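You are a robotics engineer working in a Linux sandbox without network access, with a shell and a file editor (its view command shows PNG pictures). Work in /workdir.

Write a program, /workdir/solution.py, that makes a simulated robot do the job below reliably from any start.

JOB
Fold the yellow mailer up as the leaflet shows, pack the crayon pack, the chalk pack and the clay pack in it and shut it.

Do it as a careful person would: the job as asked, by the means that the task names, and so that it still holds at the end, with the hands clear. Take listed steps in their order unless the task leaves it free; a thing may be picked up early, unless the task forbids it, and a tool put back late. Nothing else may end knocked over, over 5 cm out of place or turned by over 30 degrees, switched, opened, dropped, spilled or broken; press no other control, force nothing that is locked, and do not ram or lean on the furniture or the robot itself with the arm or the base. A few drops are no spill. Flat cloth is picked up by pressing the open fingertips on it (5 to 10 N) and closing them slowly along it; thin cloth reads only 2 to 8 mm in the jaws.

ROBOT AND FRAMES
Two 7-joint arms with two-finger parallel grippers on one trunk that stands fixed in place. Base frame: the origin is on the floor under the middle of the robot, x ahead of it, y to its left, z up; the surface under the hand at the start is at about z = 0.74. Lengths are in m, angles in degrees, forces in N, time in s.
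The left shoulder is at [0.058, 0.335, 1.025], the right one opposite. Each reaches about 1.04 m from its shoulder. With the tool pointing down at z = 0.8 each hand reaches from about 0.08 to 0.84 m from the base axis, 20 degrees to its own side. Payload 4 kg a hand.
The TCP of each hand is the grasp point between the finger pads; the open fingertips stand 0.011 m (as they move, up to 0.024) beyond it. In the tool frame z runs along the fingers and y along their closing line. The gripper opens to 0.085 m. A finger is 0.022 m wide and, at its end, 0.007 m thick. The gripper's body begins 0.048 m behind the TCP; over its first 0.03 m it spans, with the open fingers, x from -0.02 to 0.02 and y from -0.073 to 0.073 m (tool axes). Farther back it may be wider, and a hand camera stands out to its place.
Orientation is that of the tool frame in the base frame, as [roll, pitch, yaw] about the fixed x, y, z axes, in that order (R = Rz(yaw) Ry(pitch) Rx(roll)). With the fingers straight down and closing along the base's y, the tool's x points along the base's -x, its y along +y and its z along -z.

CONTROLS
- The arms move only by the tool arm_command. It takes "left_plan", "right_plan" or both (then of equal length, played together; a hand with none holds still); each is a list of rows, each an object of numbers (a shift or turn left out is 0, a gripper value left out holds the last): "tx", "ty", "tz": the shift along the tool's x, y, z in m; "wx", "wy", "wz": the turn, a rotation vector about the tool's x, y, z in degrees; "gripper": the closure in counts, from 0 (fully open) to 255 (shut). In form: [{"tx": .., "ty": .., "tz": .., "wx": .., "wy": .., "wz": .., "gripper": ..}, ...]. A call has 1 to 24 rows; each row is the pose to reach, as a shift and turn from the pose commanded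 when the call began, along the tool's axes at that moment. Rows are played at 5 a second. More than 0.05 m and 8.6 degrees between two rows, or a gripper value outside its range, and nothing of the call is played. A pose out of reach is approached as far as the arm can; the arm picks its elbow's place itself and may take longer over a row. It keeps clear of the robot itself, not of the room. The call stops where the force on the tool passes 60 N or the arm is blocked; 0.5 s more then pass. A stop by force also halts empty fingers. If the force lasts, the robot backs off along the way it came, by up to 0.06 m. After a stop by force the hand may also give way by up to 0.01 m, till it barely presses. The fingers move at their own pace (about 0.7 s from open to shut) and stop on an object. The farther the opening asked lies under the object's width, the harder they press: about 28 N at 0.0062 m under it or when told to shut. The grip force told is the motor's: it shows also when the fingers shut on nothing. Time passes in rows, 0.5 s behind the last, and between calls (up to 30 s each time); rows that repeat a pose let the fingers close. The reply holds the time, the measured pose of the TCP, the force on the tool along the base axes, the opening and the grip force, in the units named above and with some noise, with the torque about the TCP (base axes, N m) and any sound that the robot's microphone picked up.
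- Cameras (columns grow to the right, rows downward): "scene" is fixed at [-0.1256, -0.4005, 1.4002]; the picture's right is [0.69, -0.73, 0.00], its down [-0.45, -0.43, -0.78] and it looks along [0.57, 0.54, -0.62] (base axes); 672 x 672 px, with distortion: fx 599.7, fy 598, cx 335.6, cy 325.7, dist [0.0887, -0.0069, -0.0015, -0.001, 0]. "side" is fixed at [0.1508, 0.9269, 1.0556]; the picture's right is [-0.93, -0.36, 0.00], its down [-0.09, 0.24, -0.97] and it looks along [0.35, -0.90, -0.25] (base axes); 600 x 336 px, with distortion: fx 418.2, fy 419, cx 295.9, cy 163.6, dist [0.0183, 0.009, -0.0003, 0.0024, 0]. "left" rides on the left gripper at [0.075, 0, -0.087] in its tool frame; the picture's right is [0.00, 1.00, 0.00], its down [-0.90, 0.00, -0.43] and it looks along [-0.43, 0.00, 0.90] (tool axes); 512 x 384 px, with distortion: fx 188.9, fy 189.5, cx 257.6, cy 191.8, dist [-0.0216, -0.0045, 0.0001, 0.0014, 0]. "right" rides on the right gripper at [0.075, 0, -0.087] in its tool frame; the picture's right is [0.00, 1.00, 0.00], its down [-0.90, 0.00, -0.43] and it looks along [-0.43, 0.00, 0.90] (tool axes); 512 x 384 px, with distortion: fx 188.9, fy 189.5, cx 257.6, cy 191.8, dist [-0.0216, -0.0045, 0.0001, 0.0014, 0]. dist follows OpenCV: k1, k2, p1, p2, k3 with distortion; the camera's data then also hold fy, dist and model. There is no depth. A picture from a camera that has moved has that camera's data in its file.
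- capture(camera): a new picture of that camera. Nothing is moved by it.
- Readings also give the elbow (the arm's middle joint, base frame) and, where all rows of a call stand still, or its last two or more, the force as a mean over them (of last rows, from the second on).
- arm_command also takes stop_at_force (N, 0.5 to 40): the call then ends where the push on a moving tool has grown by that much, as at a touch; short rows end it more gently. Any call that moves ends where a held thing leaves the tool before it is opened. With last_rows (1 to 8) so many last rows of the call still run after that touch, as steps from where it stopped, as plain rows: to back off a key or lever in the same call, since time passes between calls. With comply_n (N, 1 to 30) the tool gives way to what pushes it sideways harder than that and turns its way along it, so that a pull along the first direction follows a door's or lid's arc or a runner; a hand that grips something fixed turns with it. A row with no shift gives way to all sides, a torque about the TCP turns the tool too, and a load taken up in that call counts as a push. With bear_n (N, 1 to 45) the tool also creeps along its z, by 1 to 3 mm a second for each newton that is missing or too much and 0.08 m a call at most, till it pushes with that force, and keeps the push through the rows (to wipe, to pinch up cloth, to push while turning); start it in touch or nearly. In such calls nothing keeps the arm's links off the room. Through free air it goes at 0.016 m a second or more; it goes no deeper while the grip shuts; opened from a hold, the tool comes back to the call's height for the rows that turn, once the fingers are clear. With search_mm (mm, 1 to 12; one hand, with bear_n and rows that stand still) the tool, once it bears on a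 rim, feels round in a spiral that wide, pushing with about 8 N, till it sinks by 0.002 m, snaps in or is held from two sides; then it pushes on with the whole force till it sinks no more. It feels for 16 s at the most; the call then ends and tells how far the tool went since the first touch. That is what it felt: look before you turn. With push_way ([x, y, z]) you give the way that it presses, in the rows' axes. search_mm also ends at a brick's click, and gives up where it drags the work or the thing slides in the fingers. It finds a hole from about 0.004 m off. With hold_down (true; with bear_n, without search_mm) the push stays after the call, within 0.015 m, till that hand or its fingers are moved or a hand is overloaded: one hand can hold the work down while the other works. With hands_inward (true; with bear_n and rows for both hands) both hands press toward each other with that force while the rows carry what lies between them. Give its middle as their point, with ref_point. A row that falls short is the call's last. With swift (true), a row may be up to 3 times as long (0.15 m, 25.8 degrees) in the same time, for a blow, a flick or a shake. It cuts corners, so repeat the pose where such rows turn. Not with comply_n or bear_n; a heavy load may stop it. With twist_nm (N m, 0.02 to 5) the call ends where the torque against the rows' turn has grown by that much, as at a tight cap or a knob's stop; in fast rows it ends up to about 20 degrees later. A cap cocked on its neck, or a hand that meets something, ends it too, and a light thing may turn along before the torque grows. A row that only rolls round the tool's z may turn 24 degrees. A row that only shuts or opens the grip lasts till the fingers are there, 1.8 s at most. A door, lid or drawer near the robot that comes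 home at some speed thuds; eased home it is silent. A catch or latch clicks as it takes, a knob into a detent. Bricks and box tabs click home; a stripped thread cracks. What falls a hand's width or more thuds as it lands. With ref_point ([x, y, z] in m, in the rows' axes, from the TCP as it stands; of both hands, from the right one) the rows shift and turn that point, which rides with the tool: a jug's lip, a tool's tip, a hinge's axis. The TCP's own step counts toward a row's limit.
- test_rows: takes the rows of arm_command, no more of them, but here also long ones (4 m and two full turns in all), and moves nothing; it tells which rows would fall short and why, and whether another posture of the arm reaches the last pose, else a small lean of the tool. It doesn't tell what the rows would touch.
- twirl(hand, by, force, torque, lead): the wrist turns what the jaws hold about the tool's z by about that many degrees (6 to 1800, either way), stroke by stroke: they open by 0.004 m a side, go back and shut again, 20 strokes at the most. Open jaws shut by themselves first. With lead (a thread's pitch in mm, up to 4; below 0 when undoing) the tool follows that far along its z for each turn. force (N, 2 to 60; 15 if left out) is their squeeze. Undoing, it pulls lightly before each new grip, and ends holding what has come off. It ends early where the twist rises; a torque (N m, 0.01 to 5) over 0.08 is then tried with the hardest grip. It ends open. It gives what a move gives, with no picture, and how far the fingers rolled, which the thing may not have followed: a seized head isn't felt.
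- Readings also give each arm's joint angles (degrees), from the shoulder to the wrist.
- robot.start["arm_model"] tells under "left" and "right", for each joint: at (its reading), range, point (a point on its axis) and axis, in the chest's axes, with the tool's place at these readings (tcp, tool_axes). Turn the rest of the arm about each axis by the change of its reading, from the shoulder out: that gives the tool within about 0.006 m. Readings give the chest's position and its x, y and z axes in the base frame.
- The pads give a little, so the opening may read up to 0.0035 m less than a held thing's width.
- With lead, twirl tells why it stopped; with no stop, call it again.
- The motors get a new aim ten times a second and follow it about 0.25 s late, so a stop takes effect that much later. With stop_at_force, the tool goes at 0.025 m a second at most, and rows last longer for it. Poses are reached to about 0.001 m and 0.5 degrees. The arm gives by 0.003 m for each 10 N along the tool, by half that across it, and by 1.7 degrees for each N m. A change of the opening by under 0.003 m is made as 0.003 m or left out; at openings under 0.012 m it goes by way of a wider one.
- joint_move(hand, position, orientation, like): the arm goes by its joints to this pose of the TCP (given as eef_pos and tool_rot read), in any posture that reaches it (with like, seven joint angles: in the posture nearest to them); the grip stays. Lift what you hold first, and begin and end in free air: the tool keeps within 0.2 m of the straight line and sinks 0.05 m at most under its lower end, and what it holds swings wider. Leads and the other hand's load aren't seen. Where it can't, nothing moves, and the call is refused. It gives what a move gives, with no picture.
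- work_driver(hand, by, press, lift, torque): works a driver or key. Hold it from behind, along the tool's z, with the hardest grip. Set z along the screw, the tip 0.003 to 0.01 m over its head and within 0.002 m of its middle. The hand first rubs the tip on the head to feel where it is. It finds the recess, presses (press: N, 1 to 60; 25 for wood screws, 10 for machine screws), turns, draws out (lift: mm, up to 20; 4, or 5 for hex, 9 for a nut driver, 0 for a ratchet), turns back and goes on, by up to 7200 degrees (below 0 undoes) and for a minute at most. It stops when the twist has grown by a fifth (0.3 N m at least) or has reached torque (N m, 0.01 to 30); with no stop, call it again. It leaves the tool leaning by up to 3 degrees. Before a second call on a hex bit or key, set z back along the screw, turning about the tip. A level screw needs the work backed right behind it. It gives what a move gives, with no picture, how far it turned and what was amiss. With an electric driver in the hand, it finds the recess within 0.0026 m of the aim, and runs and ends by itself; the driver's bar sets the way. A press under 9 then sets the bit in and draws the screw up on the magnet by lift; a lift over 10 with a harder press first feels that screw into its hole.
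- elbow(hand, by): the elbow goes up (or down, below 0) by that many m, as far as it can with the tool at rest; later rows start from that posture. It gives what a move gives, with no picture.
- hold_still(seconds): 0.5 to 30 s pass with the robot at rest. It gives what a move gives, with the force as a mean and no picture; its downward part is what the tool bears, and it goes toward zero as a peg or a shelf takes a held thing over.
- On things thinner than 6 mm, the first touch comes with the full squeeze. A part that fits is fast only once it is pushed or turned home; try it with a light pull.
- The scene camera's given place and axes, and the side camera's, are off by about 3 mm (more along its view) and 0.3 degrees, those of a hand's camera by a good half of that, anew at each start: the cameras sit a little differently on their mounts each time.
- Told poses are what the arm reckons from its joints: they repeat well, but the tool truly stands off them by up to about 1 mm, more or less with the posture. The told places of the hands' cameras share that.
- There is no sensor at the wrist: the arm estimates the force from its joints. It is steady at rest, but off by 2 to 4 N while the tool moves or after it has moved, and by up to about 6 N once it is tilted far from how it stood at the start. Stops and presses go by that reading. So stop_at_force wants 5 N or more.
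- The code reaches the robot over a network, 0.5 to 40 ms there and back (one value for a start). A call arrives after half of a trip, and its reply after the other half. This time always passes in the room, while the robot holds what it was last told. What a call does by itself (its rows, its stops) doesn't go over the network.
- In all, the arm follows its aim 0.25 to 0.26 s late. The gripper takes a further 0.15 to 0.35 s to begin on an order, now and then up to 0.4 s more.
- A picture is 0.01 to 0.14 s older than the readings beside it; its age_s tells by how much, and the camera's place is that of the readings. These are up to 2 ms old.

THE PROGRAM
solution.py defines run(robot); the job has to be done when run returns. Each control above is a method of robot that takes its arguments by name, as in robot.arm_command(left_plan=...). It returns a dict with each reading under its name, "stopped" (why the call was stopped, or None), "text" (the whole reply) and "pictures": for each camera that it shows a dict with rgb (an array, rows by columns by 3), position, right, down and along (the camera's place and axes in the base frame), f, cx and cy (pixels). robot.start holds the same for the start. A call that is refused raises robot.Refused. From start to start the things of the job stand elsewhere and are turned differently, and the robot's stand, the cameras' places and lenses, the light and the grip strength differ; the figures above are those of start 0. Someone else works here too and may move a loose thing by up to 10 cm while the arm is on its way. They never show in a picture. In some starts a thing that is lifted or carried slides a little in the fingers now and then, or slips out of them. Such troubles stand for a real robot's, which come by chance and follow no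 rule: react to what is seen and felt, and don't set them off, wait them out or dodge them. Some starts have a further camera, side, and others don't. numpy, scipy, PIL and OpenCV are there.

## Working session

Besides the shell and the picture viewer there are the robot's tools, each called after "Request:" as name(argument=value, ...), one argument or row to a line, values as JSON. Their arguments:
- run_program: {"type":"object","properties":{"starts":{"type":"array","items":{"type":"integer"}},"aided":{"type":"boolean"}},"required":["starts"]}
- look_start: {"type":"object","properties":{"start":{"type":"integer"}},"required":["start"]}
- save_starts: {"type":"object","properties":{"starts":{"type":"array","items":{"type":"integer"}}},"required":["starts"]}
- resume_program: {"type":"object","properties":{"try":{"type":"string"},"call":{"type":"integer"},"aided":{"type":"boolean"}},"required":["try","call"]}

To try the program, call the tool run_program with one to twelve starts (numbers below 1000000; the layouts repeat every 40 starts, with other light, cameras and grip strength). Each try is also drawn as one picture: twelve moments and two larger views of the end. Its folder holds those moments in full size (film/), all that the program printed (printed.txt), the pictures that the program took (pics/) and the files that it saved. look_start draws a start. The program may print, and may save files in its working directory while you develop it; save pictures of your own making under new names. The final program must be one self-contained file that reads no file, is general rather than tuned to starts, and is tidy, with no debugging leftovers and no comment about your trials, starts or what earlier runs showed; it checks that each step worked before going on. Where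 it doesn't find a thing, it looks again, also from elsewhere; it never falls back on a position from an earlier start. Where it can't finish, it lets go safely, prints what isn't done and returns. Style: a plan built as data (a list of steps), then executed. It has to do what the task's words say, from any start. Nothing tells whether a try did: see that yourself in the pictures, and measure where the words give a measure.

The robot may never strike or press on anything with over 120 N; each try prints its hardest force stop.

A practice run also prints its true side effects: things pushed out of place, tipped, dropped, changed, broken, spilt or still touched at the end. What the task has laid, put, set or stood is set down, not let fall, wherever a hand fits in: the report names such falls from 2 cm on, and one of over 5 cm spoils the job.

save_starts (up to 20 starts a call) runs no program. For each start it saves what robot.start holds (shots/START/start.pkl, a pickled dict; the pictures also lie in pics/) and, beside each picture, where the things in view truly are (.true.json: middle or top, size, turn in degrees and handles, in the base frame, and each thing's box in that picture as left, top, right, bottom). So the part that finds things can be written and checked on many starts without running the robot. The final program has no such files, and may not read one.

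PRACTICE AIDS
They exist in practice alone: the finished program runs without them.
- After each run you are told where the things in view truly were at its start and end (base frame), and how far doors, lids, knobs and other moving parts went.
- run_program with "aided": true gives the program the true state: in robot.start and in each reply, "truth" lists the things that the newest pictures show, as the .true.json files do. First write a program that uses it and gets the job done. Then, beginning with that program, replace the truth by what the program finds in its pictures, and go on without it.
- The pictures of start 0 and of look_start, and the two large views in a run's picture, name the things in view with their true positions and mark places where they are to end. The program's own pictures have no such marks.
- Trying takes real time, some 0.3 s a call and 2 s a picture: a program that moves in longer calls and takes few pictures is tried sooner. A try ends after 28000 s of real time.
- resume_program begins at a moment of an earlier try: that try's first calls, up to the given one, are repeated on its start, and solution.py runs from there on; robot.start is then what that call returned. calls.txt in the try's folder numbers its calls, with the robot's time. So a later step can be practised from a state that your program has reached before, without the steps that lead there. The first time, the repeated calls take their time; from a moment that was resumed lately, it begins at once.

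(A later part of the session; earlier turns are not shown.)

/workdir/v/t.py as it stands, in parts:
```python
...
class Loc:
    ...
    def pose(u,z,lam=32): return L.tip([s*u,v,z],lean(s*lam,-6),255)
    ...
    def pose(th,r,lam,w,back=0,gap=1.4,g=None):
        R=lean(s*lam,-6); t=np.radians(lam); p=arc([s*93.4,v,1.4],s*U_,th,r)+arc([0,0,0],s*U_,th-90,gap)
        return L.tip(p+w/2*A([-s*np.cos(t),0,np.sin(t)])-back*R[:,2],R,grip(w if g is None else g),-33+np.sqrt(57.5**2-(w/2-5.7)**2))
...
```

Request:
run_program(
  starts=[4,28,2,26],
  aided=true,
)

```text
start 4: the program ran to its end; ended at 170 s after 117 calls; force stops 0; side effects: none; picture: runs/061_start4/film.png
truly, at the start (base frame, m): yellow mailer middle [0.351, 0.32, 0.741], turned -83.0 degrees; crayon pack middle [0.348, -0.045, 0.753], turned -80.0 degrees; yellow mailer inside top [0.355, 0.321, 0.743], turned -83.0 degrees; chalk pack middle [0.428, -0.037, 0.753], turned -89.0 degrees; clay pack middle [0.507, -0.029, 0.753], turned -81.0 degrees; art goods tray middle [0.428, -0.037, 0.747], turned -84.0 degrees; yellow mailer right inner wall middle [0.375, 0.134, 0.741], turned to -0.0 degrees (shut 90.0, open 0.0); yellow mailer left lid wing middle [0.491, 0.443, 0.741], turned to 0.0 degrees (shut 90.0, open 0.0); yellow mailer lid middle [0.505, 0.34, 0.741], turned to -0.0 degrees (shut 90.0, open 0.0); yellow mailer right wall top middle [0.371, 0.165, 0.741], turned to -0.0 degrees (shut 90.0, open 0.0); yellow mailer left back ear middle [0.413, 0.44, 0.741], turned to 0.0 degrees (shut 90.0, open 0.0); yellow mailer tuck flap middle [0.577, 0.35, 0.741], turned to -0.0 degrees (shut 90.0, open 0.0); yellow mailer back wall middle [0.429, 0.33, 0.741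], turned to -0.0 degrees (shut 90.0, open 0.0); yellow mailer right outer wall middle [0.367, 0.198, 0.741], turned to -0.0 degrees (shut 90.0, open 0.0); yellow mailer left outer wall middle [0.335, 0.442, 0.741], turned to -0.0 degrees (shut 90.0, open 0.0); yellow mailer right front ear middle [0.289, 0.2, 0.741], turned to -0.0 degrees (shut 90.0, open 0.0)
truly, at the end (base frame, m): yellow mailer middle [0.37, 0.302, 0.742], turned -93.0 degrees; crayon pack middle [0.348, -0.045, 0.753], turned -80.0 degrees; yellow mailer inside top [0.374, 0.301, 0.743], turned -93.0 degrees; chalk pack middle [0.428, -0.037, 0.753], turned -89.0 degrees; clay pack middle [0.507, -0.029, 0.753], turned -81.0 degrees; yellow mailer right inner wall middle [0.359, 0.115, 0.75], turned to 16.4 degrees (shut 90.0, open 0.0); yellow mailer right back ear middle [0.44, 0.186, 0.742], turned to 0.0 degrees (shut 90.0, open 0.0); yellow mailer left back ear middle [0.453, 0.408, 0.742], turned to 0.0 degrees (shut 90.0, open 0.0); yellow mailer right wall top middle [0.361, 0.146, 0.742], turned to 0.6 degrees (shut 90.0, open 0.0); yellow mailer right outer wall middle [0.363, 0.179, 0.742], turned to 0.0 degrees (shut 90.0, open 0.0); yellow mailer left wall top middle [0.379, 0.457, 0.742], turned to 0.4 degrees (shut 90.0, open 0.0); yellow mailer left outer wall middle [0.377, 0.425, 0.742], turned to 0.0 degrees (shut 90.0, open 0.0); yellow mailer left inner wall middle [0.381, 0.489, 0.742], turned to -0.0 degrees (shut 90.0, open 0.0); yellow mailer left lid wing middle [0.531, 0.396, 0.742], turned to 0.1 degrees (shut 90.0, open 0.0); yellow mailer right lid wing middle [0.519, 0.19, 0.742], turned to 0.1 degrees (shut 90.0, open 0.0); yellow mailer right front ear middle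 [0.287, 0.195, 0.742], turned to 0.0 degrees (shut 90.0, open 0.0)
truly, parts that move: yellow mailer right inner wall turns from 90 (shut) to 0 (open) degrees: -0 at the start, -0.2 to 41.4 on the way, 16.4 at the end; yellow mailer left lid wing turns from 90 (shut) to 0 (open) degrees: 0 at the start, 0 to 0.1 on the way, 0.1 at the end; yellow mailer lid turns from 90 (shut) to 0 (open) degrees: -0 at the start, -0 to -0 on the way, -0 at the end; yellow mailer right wall top turns from 90 (shut) to 0 (open) degrees: -0 at the start, -0 to 12.4 on the way, 0.6 at the end; yellow mailer left back ear turns from 90 (shut) to 0 (open) degrees: 0 at the start, 0 to 0.1 on the way, 0 at the end; yellow mailer tuck flap turns from 90 (shut) to 0 (open) degrees: -0 at the start, -0 to -0 on the way, 0 at the end; yellow mailer back wall turns from 90 (shut) to 0 (open) degrees: -0 at the start, -0 to -0 on the way, 0 at the end; yellow mailer right outer wall turns from 90 (shut) to 0 (open) degrees: -0 at the start, -0.1 to -0 on the way, 0 at the end
Stopped: 'crease the left inner wall' didn't work in 4 attempts. Not done: crease the left inner wall; crease the tuck flap; bring the front wall onto the table; crease the front wall; fold the front wall up; bring the tuck flap within reach; fold the back wall up; bring the sides within reach; fold the right front ear in; fold the right back ear in; fold the left front ear in; fold the left back ear in; push the walls upright; roll the right side over; lock the right side; roll the left side over; lock the left side; bring the box near the packs; fold the right wing in; fold the left wing in; pack the crayon pack; pack the chalk pack; pack the clay pack; fold the tuck flap; shut the lid.

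start 28: the program ran to its end; ended at 153 s after 118 calls; force stops 0; side effects: none; picture: runs/061_start28/film.png
truly, at the start (base frame, m): yellow mailer middle [0.506, 0.163, 0.741], turned -110.0 degrees; crayon pack middle [0.517, -0.156, 0.753], turned -82.0 degrees; yellow mailer inside top [0.51, 0.161, 0.743], turned -110.0 degrees; chalk pack middle [0.597, -0.151, 0.753], turned -91.0 degrees; clay pack middle [0.677, -0.145, 0.753], turned -83.0 degrees; yellow mailer left front ear middle [0.471, 0.293, 0.741], turned to -0.0 degrees (shut 90.0, open 0.0); yellow mailer left outer wall middle [0.548, 0.278, 0.741], turned to -0.0 degrees (shut 90.0, open 0.0); yellow mailer front wall middle [0.433, 0.189, 0.741], turned to 0.0 degrees (shut 90.0, open 0.0); yellow mailer left wall top middle [0.559, 0.309, 0.741], turned to -0.0 degrees (shut 90.0, open 0.0); yellow mailer left back ear middle [0.616, 0.241, 0.741], turned to 0.0 degrees (shut 90.0, open 0.0); yellow mailer left inner wall middle [0.569, 0.339, 0.741], turned to -0.0 degrees (shut 90.0, open 0.0); yellow mailer back wall middle [0.581, 0.136, 0.741], turned to -0.0 degrees (shut 90.0, open 0.0); yellow mailer right inner wall middle [0.443, -0.014, 0.741], turned to -0.0 degrees (shut 90.0, open 0.0); art goods tray middle [0.597, -0.151, 0.747], turned -86.0 degrees; yellow mailer right wall top middle [0.454, 0.016, 0.741], turned to -0.0 degrees (shut 90.0, open 0.0); yellow mailer right front ear middle [0.397, 0.084, 0.741], turned to -0.0 degrees (shut 90.0, open 0.0)
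truly, at the end (base frame, m): yellow mailer middle [0.485, 0.213, 0.742], turned -96.0 degrees; crayon pack middle [0.517, -0.156, 0.753], turned -82.0 degrees; yellow mailer inside top [0.489, 0.213, 0.743], turned -96.0 degrees; chalk pack middle [0.597, -0.151, 0.753], turned -91.0 degrees; clay pack middle [0.677, -0.145, 0.753], turned -83.0 degrees; yellow mailer right inner wall middle [0.466, 0.028, 0.752], turned to 20.0 degrees (shut 90.0, open 0.0); yellow mailer right back ear middle [0.55, 0.095, 0.742], turned to 0.1 degrees (shut 90.0, open 0.0); yellow mailer left back ear middle [0.572, 0.316, 0.742], turned to 0.1 degrees (shut 90.0, open 0.0); yellow mailer right wall top middle [0.469, 0.058, 0.742], turned to 1.0 degrees (shut 90.0, open 0.0); yellow mailer left wall top middle [0.5, 0.368, 0.742], turned to 0.4 degrees (shut 90.0, open 0.0); yellow mailer right outer wall middle [0.472, 0.091, 0.742], turned to 0.0 degrees (shut 90.0, open 0.0); yellow mailer left outer wall middle [0.497, 0.335, 0.741], turned to -0.0 degrees (shut 90.0, open 0.0); yellow mailer left inner wall middle [0.504, 0.4, 0.742], turned to -0.0 degrees (shut 90.0, open 0.0); yellow mailer right lid wing middle [0.629, 0.094, 0.742], turned to 0.0 degrees (shut 90.0, open 0.0); yellow mailer left lid wing middle [0.65, 0.3, 0.742], turned to 0.0 degrees (shut 90.0, open 0.0); yellow mailer back wall middle [0.563, 0.205, 0.742], turned to -0.0 degrees (shut 90.0, open 0.0)
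truly, parts that move: yellow mailer left front ear turns from 90 (shut) to 0 (open) degrees: -0 at the start, -0 to -0 on the way, 0 at the end; yellow mailer left outer wall turns from 90 (shut) to 0 (open) degrees: -0 at the start, -0 to -0 on the way, -0 at the end; yellow mailer front wall turns from 90 (shut) to 0 (open) degrees: 0 at the start, 0 to 0 on the way, 0 at the end; yellow mailer left wall top turns from 90 (shut) to 0 (open) degrees: -0 at the start, -0 to 0.4 on the way, 0.4 at the end; yellow mailer left back ear turns from 90 (shut) to 0 (open) degrees: 0 at the start, 0 to 0.1 on the way, 0.1 at the end; yellow mailer left inner wall turns from 90 (shut) to 0 (open) degrees: -0 at the start, -0 to -0 on the way, -0 at the end; yellow mailer back wall turns from 90 (shut) to 0 (open) degrees: -0 at the start, -0 to -0 on the way, -0 at the end; yellow mailer right inner wall turns from 90 (shut) to 0 (open) degrees: -0 at the start, -0.1 to 47.5 on the way, 20 at the end
Stopped: 'crease the left inner wall' didn't work in 4 attempts. Not done: crease the left inner wall; crease the tuck flap; bring the front wall onto the table; crease the front wall; fold the front wall up; bring the tuck flap within reach; fold the back wall up; bring the sides within reach; fold the right front ear in; fold the right back ear in; fold the left front ear in; fold the left back ear in; push the walls upright; roll the right side over; lock the right side; roll the left side over; lock the left side; bring the box near the packs; fold the right wing in; fold the left wing in; pack the crayon pack; pack the chalk pack; pack the clay pack; fold the tuck flap; shut the lid.

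start 2: the program ran to its end; ended at 662 s after 465 calls; force stops 0; side effects: none; picture: runs/061_start2/film.png
truly, at the start (base frame, m): yellow mailer middle [0.329, 0.181, 0.741], turned -101.0 degrees; crayon pack middle [0.31, -0.171, 0.753], turned -71.0 degrees; yellow mailer inside top [0.333, 0.18, 0.743], turned -101.0 degrees; chalk pack middle [0.387, -0.151, 0.753], turned -80.0 degrees; clay pack middle [0.465, -0.131, 0.753], turned -72.0 degrees; green plug middle [0.477, -0.327, 0.746], turned -90.0 degrees; yellow mailer left lid wing middle [0.502, 0.252, 0.741], turned to 0.0 degrees (shut 90.0, open 0.0); art goods tray middle [0.387, -0.151, 0.747], turned -75.0 degrees; green plug middle [0.477, -0.353, 0.746], turned -90.0 degrees; mailer leaflet middle [0.725, 0.226, 0.873], turned -72.0 degrees; yellow mailer left back ear middle [0.427, 0.275, 0.741], turned to 0.0 degrees (shut 90.0, open 0.0); yellow mailer lid middle [0.481, 0.15, 0.741], turned to -0.0 degrees (shut 90.0, open 0.0); yellow mailer back wall middle [0.406, 0.165, 0.741], turned to -0.0 degrees (shut 90.0, open 0.0); green lead middle [0.591, -0.34, 0.743]; yellow mailer tuck flap middle [0.553, 0.136, 0.741], turned to -0.0 degrees (shut 90.0, open 0.0); blue plug middle [0.477, -0.387, 0.746], turned -90.0 degrees
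truly, at the end (base frame, m): yellow mailer middle [0.467, 0.141, 0.741], turned -95.0 degrees; crayon pack middle [0.471, 0.193, 0.751], turned -14.0 degrees; yellow mailer inside top [0.471, 0.141, 0.743], turned -95.0 degrees; chalk pack middle [0.462, 0.091, 0.751], turned 0.0 degrees; clay pack middle [0.464, 0.141, 0.751], turned -10.0 degrees; yellow mailer left wall top middle [0.475, 0.231, 0.8], turned to 93.9 degrees (shut 90.0, open 0.0); yellow mailer right wall top middle [0.458, 0.052, 0.8], turned to 93.8 degrees (shut 90.0, open 0.0); yellow mailer left lid wing middle [0.476, 0.222, 0.777], turned to 93.7 degrees (shut 90.0, open 0.0); yellow mailer right lid wing middle [0.46, 0.061, 0.777], turned to 93.4 degrees (shut 90.0, open 0.0); yellow mailer left outer wall middle [0.475, 0.235, 0.771], turned to 89.5 degrees (shut 90.0, open 0.0); yellow mailer left front ear middle [0.447, 0.234, 0.77], turned to 89.4 degrees (shut 90.0, open 0.0); yellow mailer left inner wall middle [0.475, 0.227, 0.771], turned to 85.4 degrees (shut 90.0, open 0.0); yellow mailer right outer wall middle [0.458, 0.048, 0.771], turned to 89.5 degrees (shut 90.0, open 0.0); yellow mailer right front ear middle [0.43, 0.054, 0.77], turned to 89.4 degrees (shut 90.0, open 0.0); yellow mailer right inner wall middle [0.458, 0.055, 0.771], turned to 85.5 degrees (shut 90.0, open 0.0); yellow mailer lid middle [0.467, 0.141, 0.798], turned to 91.5 degrees (shut 90.0, open 0.0)
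truly, parts that move: yellow mailer left lid wing turns from 90 (shut) to 0 (open) degrees: 0 at the start, 0 to 172 on the way, 93.7 at the end; yellow mailer left back ear turns from 90 (shut) to 0 (open) degrees: 0 at the start, -16.1 to 172 on the way, 89.4 at the end; yellow mailer lid turns from 90 (shut) to 0 (open) degrees: -0 at the start, -12.5 to 91.5 on the way, 91.5 at the end; yellow mailer back wall turns from 90 (shut) to 0 (open) degrees: -0 at the start, -0 to 144.9 on the way, 91.3 at the end; yellow mailer tuck flap turns from 90 (shut) to 0 (open) degrees: -0 at the start, -0 to 122.5 on the way, 88.1 at the end; yellow mailer left wall top turns from 90 (shut) to 0 (open) degrees: -0 at the start, -0 to 110.4 on the way, 93.9 at the end; yellow mailer left outer wall turns from 90 (shut) to 0 (open) degrees: -0 at the start, -0.1 to 90.4 on the way, 89.5 at the end; yellow mailer left inner wall turns from 90 (shut) to 0 (open) degrees: -0 at the start, -0.1 to 109.3 on the way, 85.4 at the end

start 26: the program ran to its end; ended at 181 s after 139 calls; force stops 0; side effects: none; picture: runs/061_start26/film.png
truly, at the start (base frame, m): yellow mailer middle [0.348, 0.149, 0.741], turned -90.0 degrees; crayon pack middle [0.288, -0.15, 0.753], turned -91.0 degrees; yellow mailer inside top [0.352, 0.149, 0.743], turned -90.0 degrees; chalk pack middle [0.368, -0.158, 0.753], turned -100.0 degrees; clay pack middle [0.448, -0.165, 0.753], turned -92.0 degrees; green plug middle [0.477, -0.327, 0.746], turned -90.0 degrees; green plug middle [0.477, -0.353, 0.746], turned -90.0 degrees; art goods tray middle [0.368, -0.158, 0.747], turned -95.0 degrees; green lead middle [0.591, -0.34, 0.743]; blue plug middle [0.477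, -0.387, 0.746], turned -90.0 degrees; blue plug middle [0.477, -0.413, 0.746], turned -90.0 degrees; yellow mailer back wall middle [0.427, 0.149, 0.741], turned to -0.0 degrees (shut 90.0, open 0.0); yellow mailer lid middle [0.503, 0.148, 0.741], turned to -0.0 degrees (shut 90.0, open 0.0); blue lead middle [0.591, -0.4, 0.743]; yellow mailer right back ear middle [0.424, 0.037, 0.741], turned to 0.0 degrees (shut 90.0, open 0.0); yellow mailer right lid wing middle [0.502, 0.045, 0.741], turned to 0.0 degrees (shut 90.0, open 0.0)
truly, at the end (base frame, m): yellow mailer middle [0.401, 0.203, 0.742], turned -94.0 degrees; crayon pack middle [0.288, -0.15, 0.753], turned -91.0 degrees; yellow mailer inside top [0.405, 0.202, 0.743], turned -94.0 degrees; chalk pack middle [0.368, -0.158, 0.753], turned -100.0 degrees; clay pack middle [0.448, -0.165, 0.753], turned -92.0 degrees; yellow mailer right inner wall middle [0.388, 0.017, 0.752], turned to 20.8 degrees (shut 90.0, open 0.0); yellow mailer right back ear middle [0.47, 0.087, 0.742], turned to 0.1 degrees (shut 90.0, open 0.0); yellow mailer left inner wall middle [0.414, 0.388, 0.752], turned to 19.3 degrees (shut 90.0, open 0.0); yellow mailer left back ear middle [0.485, 0.308, 0.742], turned to 0.0 degrees (shut 90.0, open 0.0); yellow mailer right wall top middle [0.39, 0.047, 0.742], turned to 1.1 degrees (shut 90.0, open 0.0); yellow mailer right outer wall middle [0.393, 0.08, 0.742], turned to 0.0 degrees (shut 90.0, open 0.0); yellow mailer left wall top middle [0.412, 0.358, 0.742], turned to 1.0 degrees (shut 90.0, open 0.0); yellow mailer left outer wall middle [0.409, 0.325, 0.742], turned to 0.0 degrees (shut 90.0, open 0.0); yellow mailer right lid wing middle [0.549, 0.089, 0.742], turned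 to 0.2 degrees (shut 90.0, open 0.0); yellow mailer left lid wing middle [0.563, 0.295, 0.742], turned to 0.0 degrees (shut 90.0, open 0.0); yellow mailer right front ear middle [0.317, 0.097, 0.742], turned to 0.0 degrees (shut 90.0, open 0.0)
truly, parts that move: yellow mailer back wall turns from 90 (shut) to 0 (open) degrees: -0 at the start, -0 to -0 on the way, -0 at the end; yellow mailer lid turns from 90 (shut) to 0 (open) degrees: -0 at the start, -0 to -0 on the way, 0 at the end; yellow mailer right back ear turns from 90 (shut) to 0 (open) degrees: 0 at the start, 0 to 0.1 on the way, 0.1 at the end; yellow mailer right lid wing turns from 90 (shut) to 0 (open) degrees: 0 at the start, 0 to 0.2 on the way, 0.2 at the end; yellow mailer left lid wing turns from 90 (shut) to 0 (open) degrees: 0 at the start, 0 to 0 on the way, 0 at the end; yellow mailer left back ear turns from 90 (shut) to 0 (open) degrees: 0 at the start, 0 to 0 on the way, 0 at the end; yellow mailer left wall top turns from 90 (shut) to 0 (open) degrees: -0 at the start, -0 to 12 on the way, 1 at the end; yellow mailer left outer wall turns from 90 (shut) to 0 (open) degrees: -0 at the start, -0.1 to -0 on the way, 0 at the end
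Stopped: 'crease the tuck flap' didn't work in 4 attempts. Not done: crease the tuck flap; bring the front wall onto the table; crease the front wall; fold the front wall up; bring the tuck flap within reach; fold the back wall up; bring the sides within reach; fold the right front ear in; fold the right back ear in; fold the left front ear in; fold the left back ear in; push the walls upright; roll the right side over; lock the right side; roll the left side over; lock the left side; bring the box near the packs; fold the right wing in; fold the left wing in; pack the crayon pack; pack the chalk pack; pack the clay pack; fold the tuck flap; shut the lid.
```

```bash
cd /workdir; cat > tools/l.sh <<'E'
#!/bin/bash
# tools/l.sh RUN [grep -v pattern]: short form of log.txt
for d in /workdir/runs/$1*; do echo "== ${d##*/}"; grep -v "heard: click" $d/log.txt | sed -E -e 's/ the / /g; s/(crease|fold|bring|roll|lock|pack) (right|left)/\1 \2/; s/right/R/g; s/left/L/g; s/ wall//g; s/ +/ /g; s/\. / /g; s/\.\]/]/g; s/, approached as far as arm can//; s/; commanded pose.*//; s/ (in|up|over):/:/; s/\[ /[/g' | grep -v "${2:-zzzz}" | cut -c1-${W:-130}; done
E
chmod +x tools/l.sh; tools/l.sh 061
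```

```text
== 061_start2
[18 20s F3] start: [329.3 181 -101 ] | q0.98 [-1 -0 -0.5] 
[27 29s F10] lay blank straight: [341 186.8 -95 ] | q0.98 [-0.7 0.5 -0.4] 
[47 52s F34] crease R inner: [341 187.1 -95 ] riw=18 | q0.98 [-0.9 0 -0.4] 
[69 77s F32] crease L inner: [340.8 186.3 -95 ] liw=20 | q0.97 [-0.6 -0.2 -0.4] 
[91 104s F52] crease tuck flap: [339.8 185.1 -95 ] tuck=17 | q0.91 [-1.1 -0.4 -0 ] 
[100 115s F10] bring front onto table: [361.8 244.4 -94 ] | q0.98 [-0.4 -0 -0 ] 
[123 142s F48] crease front: [362.3 245 -94 ] fw=18 lfe=0 | q0.97 [-1 -0 -0.1] 
[137 164s F42] fold front: [362 245 -94] fw=73 rfe=-10 lfe=-10 | q0.97 [-0.5 0.2 -0.1] 
[146 175s F8] bring tuck flap within reach: [341 187.3 -96 ] | q0.89 [-1.1 -0.1 -0.3] 
[167 213s F41] fold back: [340 187 -96] bw=75 tuck=22 rbe=-5 lbe=-5 | q0.87 [-0.3 -0.1 -0.3] rbe+4
[176 224s F8] bring sides within reach: [447 219 -97] bw=70 | q0.81 [-0.7 -0.9 0.3] 
[190 246s F47] fold R front ear: [446 219 -97] fw=56 rfe=92 | q0.84 [-0.1 -0.7 0.3] 
[203 267s F48] fold R back ear: [445 219 -97] bw=56 rbe=93 | q0.88 [0.1 0 0.4] 
[217 289s F42] fold L front ear: [445 218 -97] lfe=94 | q0.88 [-0.1 -0.4 0.4] 
[231 310s F45] fold L back ear: [444 217 -97] lbe=94 | q0.89 [0.2 -0.3 0.4] 
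[248 335s F47] pushs upR: [444 217 -96] fw=75 bw=73 | q0.91 [-0.2 -0.3 -0.5] 
[263 362s F44] roll R side: [442.4 217.4 -96 ] rbe=73 row=47 rwt=54 | q0.90 [-0.1 -0.1 -0.4] rbe+19
[290 404s F42] lock R side: [442.2 217.9 -97 ] fw=82 bw=84 rfe=89 rbe=89 row=90 rwt=94 riw=85 lfe=90 lbe=90 | q0.88 [-2.4 0.3 -0.1
[306 433s F40] roll L side: [441.7 217.4 -97 ] fw=84 low=45 lwt=56 liw=24 | q0.71 [-2.2 1.7 0.1] liw+5
[332 478s F45] lock L side: [440 217.7 -96 ] fw=82 low=90 lwt=94 liw=85 | q0.89 [-2.2 0.8 -0.4] 
[342 498s F3] bring box near packs: [465 136 -95] fw=91 | q0.72 [-2.1 0.5 -0.4] tuck-16
 packs [320 -123 13 -66 0] [293 -49 13 -75 0] [266 27 13 -67 0]
[355 518s F46] fold R wing: [464 137 -95] rlw=94 | q0.84 [-2.1 1.2 -0.1] 
[369 539s F40] fold L wing: [463 136 -95] llw=94 | q0.86 [-1.8 -0.6 -0.1] 
[393 566s F4] pack crayon pack: [463 136 -95] fw=94 | q0.87 [-1.7 -0.1 -0.3] 
 packs [-48 3 11 -9 0] [293 -47 13 -75 0] [265 28 13 -67 0]
[417 595s F4] pack chalk pack: [463 136 -95] | q0.82 [-1.5 0.4 -0.2] 
 packs [-47 3 11 -9 0] [49 3 11 7 0] [266 28 13 -67 0]
[439 617s F5] pack clay pack: [463 136 -95] | q0.84 [-1.7 0.3 -0.2] 
 packs [-48 3 11 -8 0] [50 3 11 6 0] [1 1 11 -4 0]
[448 631s F4] fold tuck flap: [463 136 -95] lid=1 tuck=58 | q0.86 [-1.6 -0.3 -0.3] 
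[465 662s F5] shut lid: [466.7 141.3 -95 ] fw=90 lid=92 tuck=91 | q0.85 [-1.5 0.1 -0.6] lid-15
== 061_start26
[18 21s F3] start: [348 149.3 -90 ] | q0.99 [-0.6 -0.1 -0.3] 
[27 31s F9] lay blank straight: [401 205.1 -94 ] | q0.98 [-0.7 -0.2 0.5] 
[48 56s F32] crease R inner: [400 205.1 -94 ] riw=21 | q0.99 [-0.2 0.3 0.4] 
[69 83s F34] crease L inner: [400.3 205 -94 ] liw=19 | q0.98 [-0.2 -0.1 0.5] 
 [75] stopped in row 2 (R hand): arm was blocked (hand on something outside)
Trouble with 'crease tuck flap': stopped in row 2 (R hand): arm was blocked (hand on something outside)
[85 106s F40] crease tuck flap: [401 204.1 -94 ] | q0.98 [-0.6 -0.1 0.4] 
 [91] stopped in row 2 (R hand): arm was blocked (hand on something outside)
Trouble with 'crease tuck flap': stopped in row 2 (R hand): arm was blocked (hand on something outside)
[101 128s F42] crease tuck flap: [401 204.1 -94 ] | q0.98 [-0.4 -0.3 0.3] 
 [107] stopped in row 3 (R hand): arm was blocked (hand on something outside)
Trouble with 'crease tuck flap': stopped in row 3 (R hand): arm was blocked (hand on something outside)
[117 151s F37] crease tuck flap: [401 203.7 -94 ] | q0.98 [-0.9 -0.2 0.3] 
 [123] stopped in row 2 (R hand): arm was blocked (hand on something outside)
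Trouble with 'crease tuck flap': stopped in row 2 (R hand): arm was blocked (hand on something outside)
[133 174s F42] crease tuck flap: [401 203 -94] | q0.98 [-0.4 0.2 0.2] 
Stopped: 'crease tuck flap' didn't work in 4 attempts Not done: crease tuck flap; bring front onto table; crease front; fold front
== 061_start28
[18 23s F2] start: [506.5 162.7 -110 ] | q0.98 [-0.1 -0.8 0.5] 
[27 34s F9] lay blank straight: [483.3 215 -96 ] | q0.98 [0.1 -0.3 -0 ] 
[48 58s F35] crease R inner: [483 215.3 -96 ] riw=20 | q0.98 [0.2 -0.5 -0 ] 
 [54] stopped in row 4 (R hand): arm was blocked (hand on something outside)
Trouble with 'crease L inner': stopped in row 4 (R hand): arm was blocked (hand on something outside)
[64 80s F18] crease L inner: [483.6 214.5 -96 ] | q0.98 [0 -0.5 0.1] 
 [70] stopped in row 3 (R hand): arm was blocked (hand on something outside)
Trouble with 'crease L inner': stopped in row 3 (R hand): arm was blocked (hand on something outside)
[80 103s F21] crease L inner: [483.6 213.8 -96 ] | q0.98 [0.2 -0.8 0.1] 
 [86] stopped in row 3 (R hand): arm was blocked (hand on something outside)
Trouble with 'crease L inner': stopped in row 3 (R hand): arm was blocked (hand on something outside)
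[96 126s F22] crease L inner: [484.1 213 -96 ] | q0.98 [0.3 -0.6 0.2] 
 [102] stopped in row 4 (R hand): arm was blocked (hand on something outside)
Trouble with 'crease L inner': stopped in row 4 (R hand): arm was blocked (hand on something outside)
[112 147s F24] crease L inner: [484.6 213 -96 ] | q0.98 [-0 -0.5 0.2] 
Stopped: 'crease L inner' didn't work in 4 attempts Not done: crease L inner; crease tuck flap; bring front onto table; crease fro
== 061_start4
[18 38s F2] start: [350.8 319.8 -83 ] | q0.99 [-0.3 0.2 0.4] 
[27 47s F10] lay blank straight: [369.3 302.9 -93 ] | q0.99 [0.2 -0.4 -0.6] 
[47 72s F31] crease R inner: [369 303.1 -94 ] riw=16 | q0.99 [-0.4 0.1 0.4] 
 [53] stopped in row 4 (R hand): arm was blocked (hand on something outside)
Trouble with 'crease L inner': stopped in row 4 (R hand): arm was blocked (hand on something outside)
[63 94s F17] crease L inner: [369 303 -93] | q0.99 [0 0 -0.6] 
 [69] stopped in row 4 (R hand): arm was blocked (hand on something outside)
Trouble with 'crease L inner': stopped in row 4 (R hand): arm was blocked (hand on something outside)
[79 117s F20] crease L inner: [369.3 302 -93 ] | q0.99 [-0.3 0.1 -0.4] liw+4
 [85] stopped in row 4 (R hand): arm was blocked (hand on something outside)
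Trouble with 'crease L inner': stopped in row 4 (R hand): arm was blocked (hand on something outside)
[95 140s F22] crease L inner: [369.3 301.3 -93 ] | q0.99 [-0 0 -0.4] liw+5
 [101] stopped in row 4 (R hand): arm was blocked (hand on something outside)
Trouble with 'crease L inner': stopped in row 4 (R hand): arm was blocked (hand on something outside)
[111 164s F25] crease L inner: [370 302 -93] | q0.99 [-0.5 -0.7 -0.4] liw+4
Stopped: 'crease L inner' didn't work in 4 attempts Not done: crease L inner; crease tuck flap; bring front onto table; crease fro
```

```bash
cd /workdir; ls; wc -l src/*.py
```

```text
__pycache__
dev
pics
runs
shots
solution.py
src
start0
tools
v
  113 src/10_base.py
  111 src/20_model.py
  180 src/30_vision.py
   22 src/32_track.py
   32 src/34_table.py
   39 src/36_packs.py
   92 src/40_arms.py
  109 src/50_cell.py
  244 src/60_flat.py
  120 src/70_sides.py
   75 src/75_pack.py
   94 src/80_lid.py
   80 src/90_plan.py
 1311 total
```

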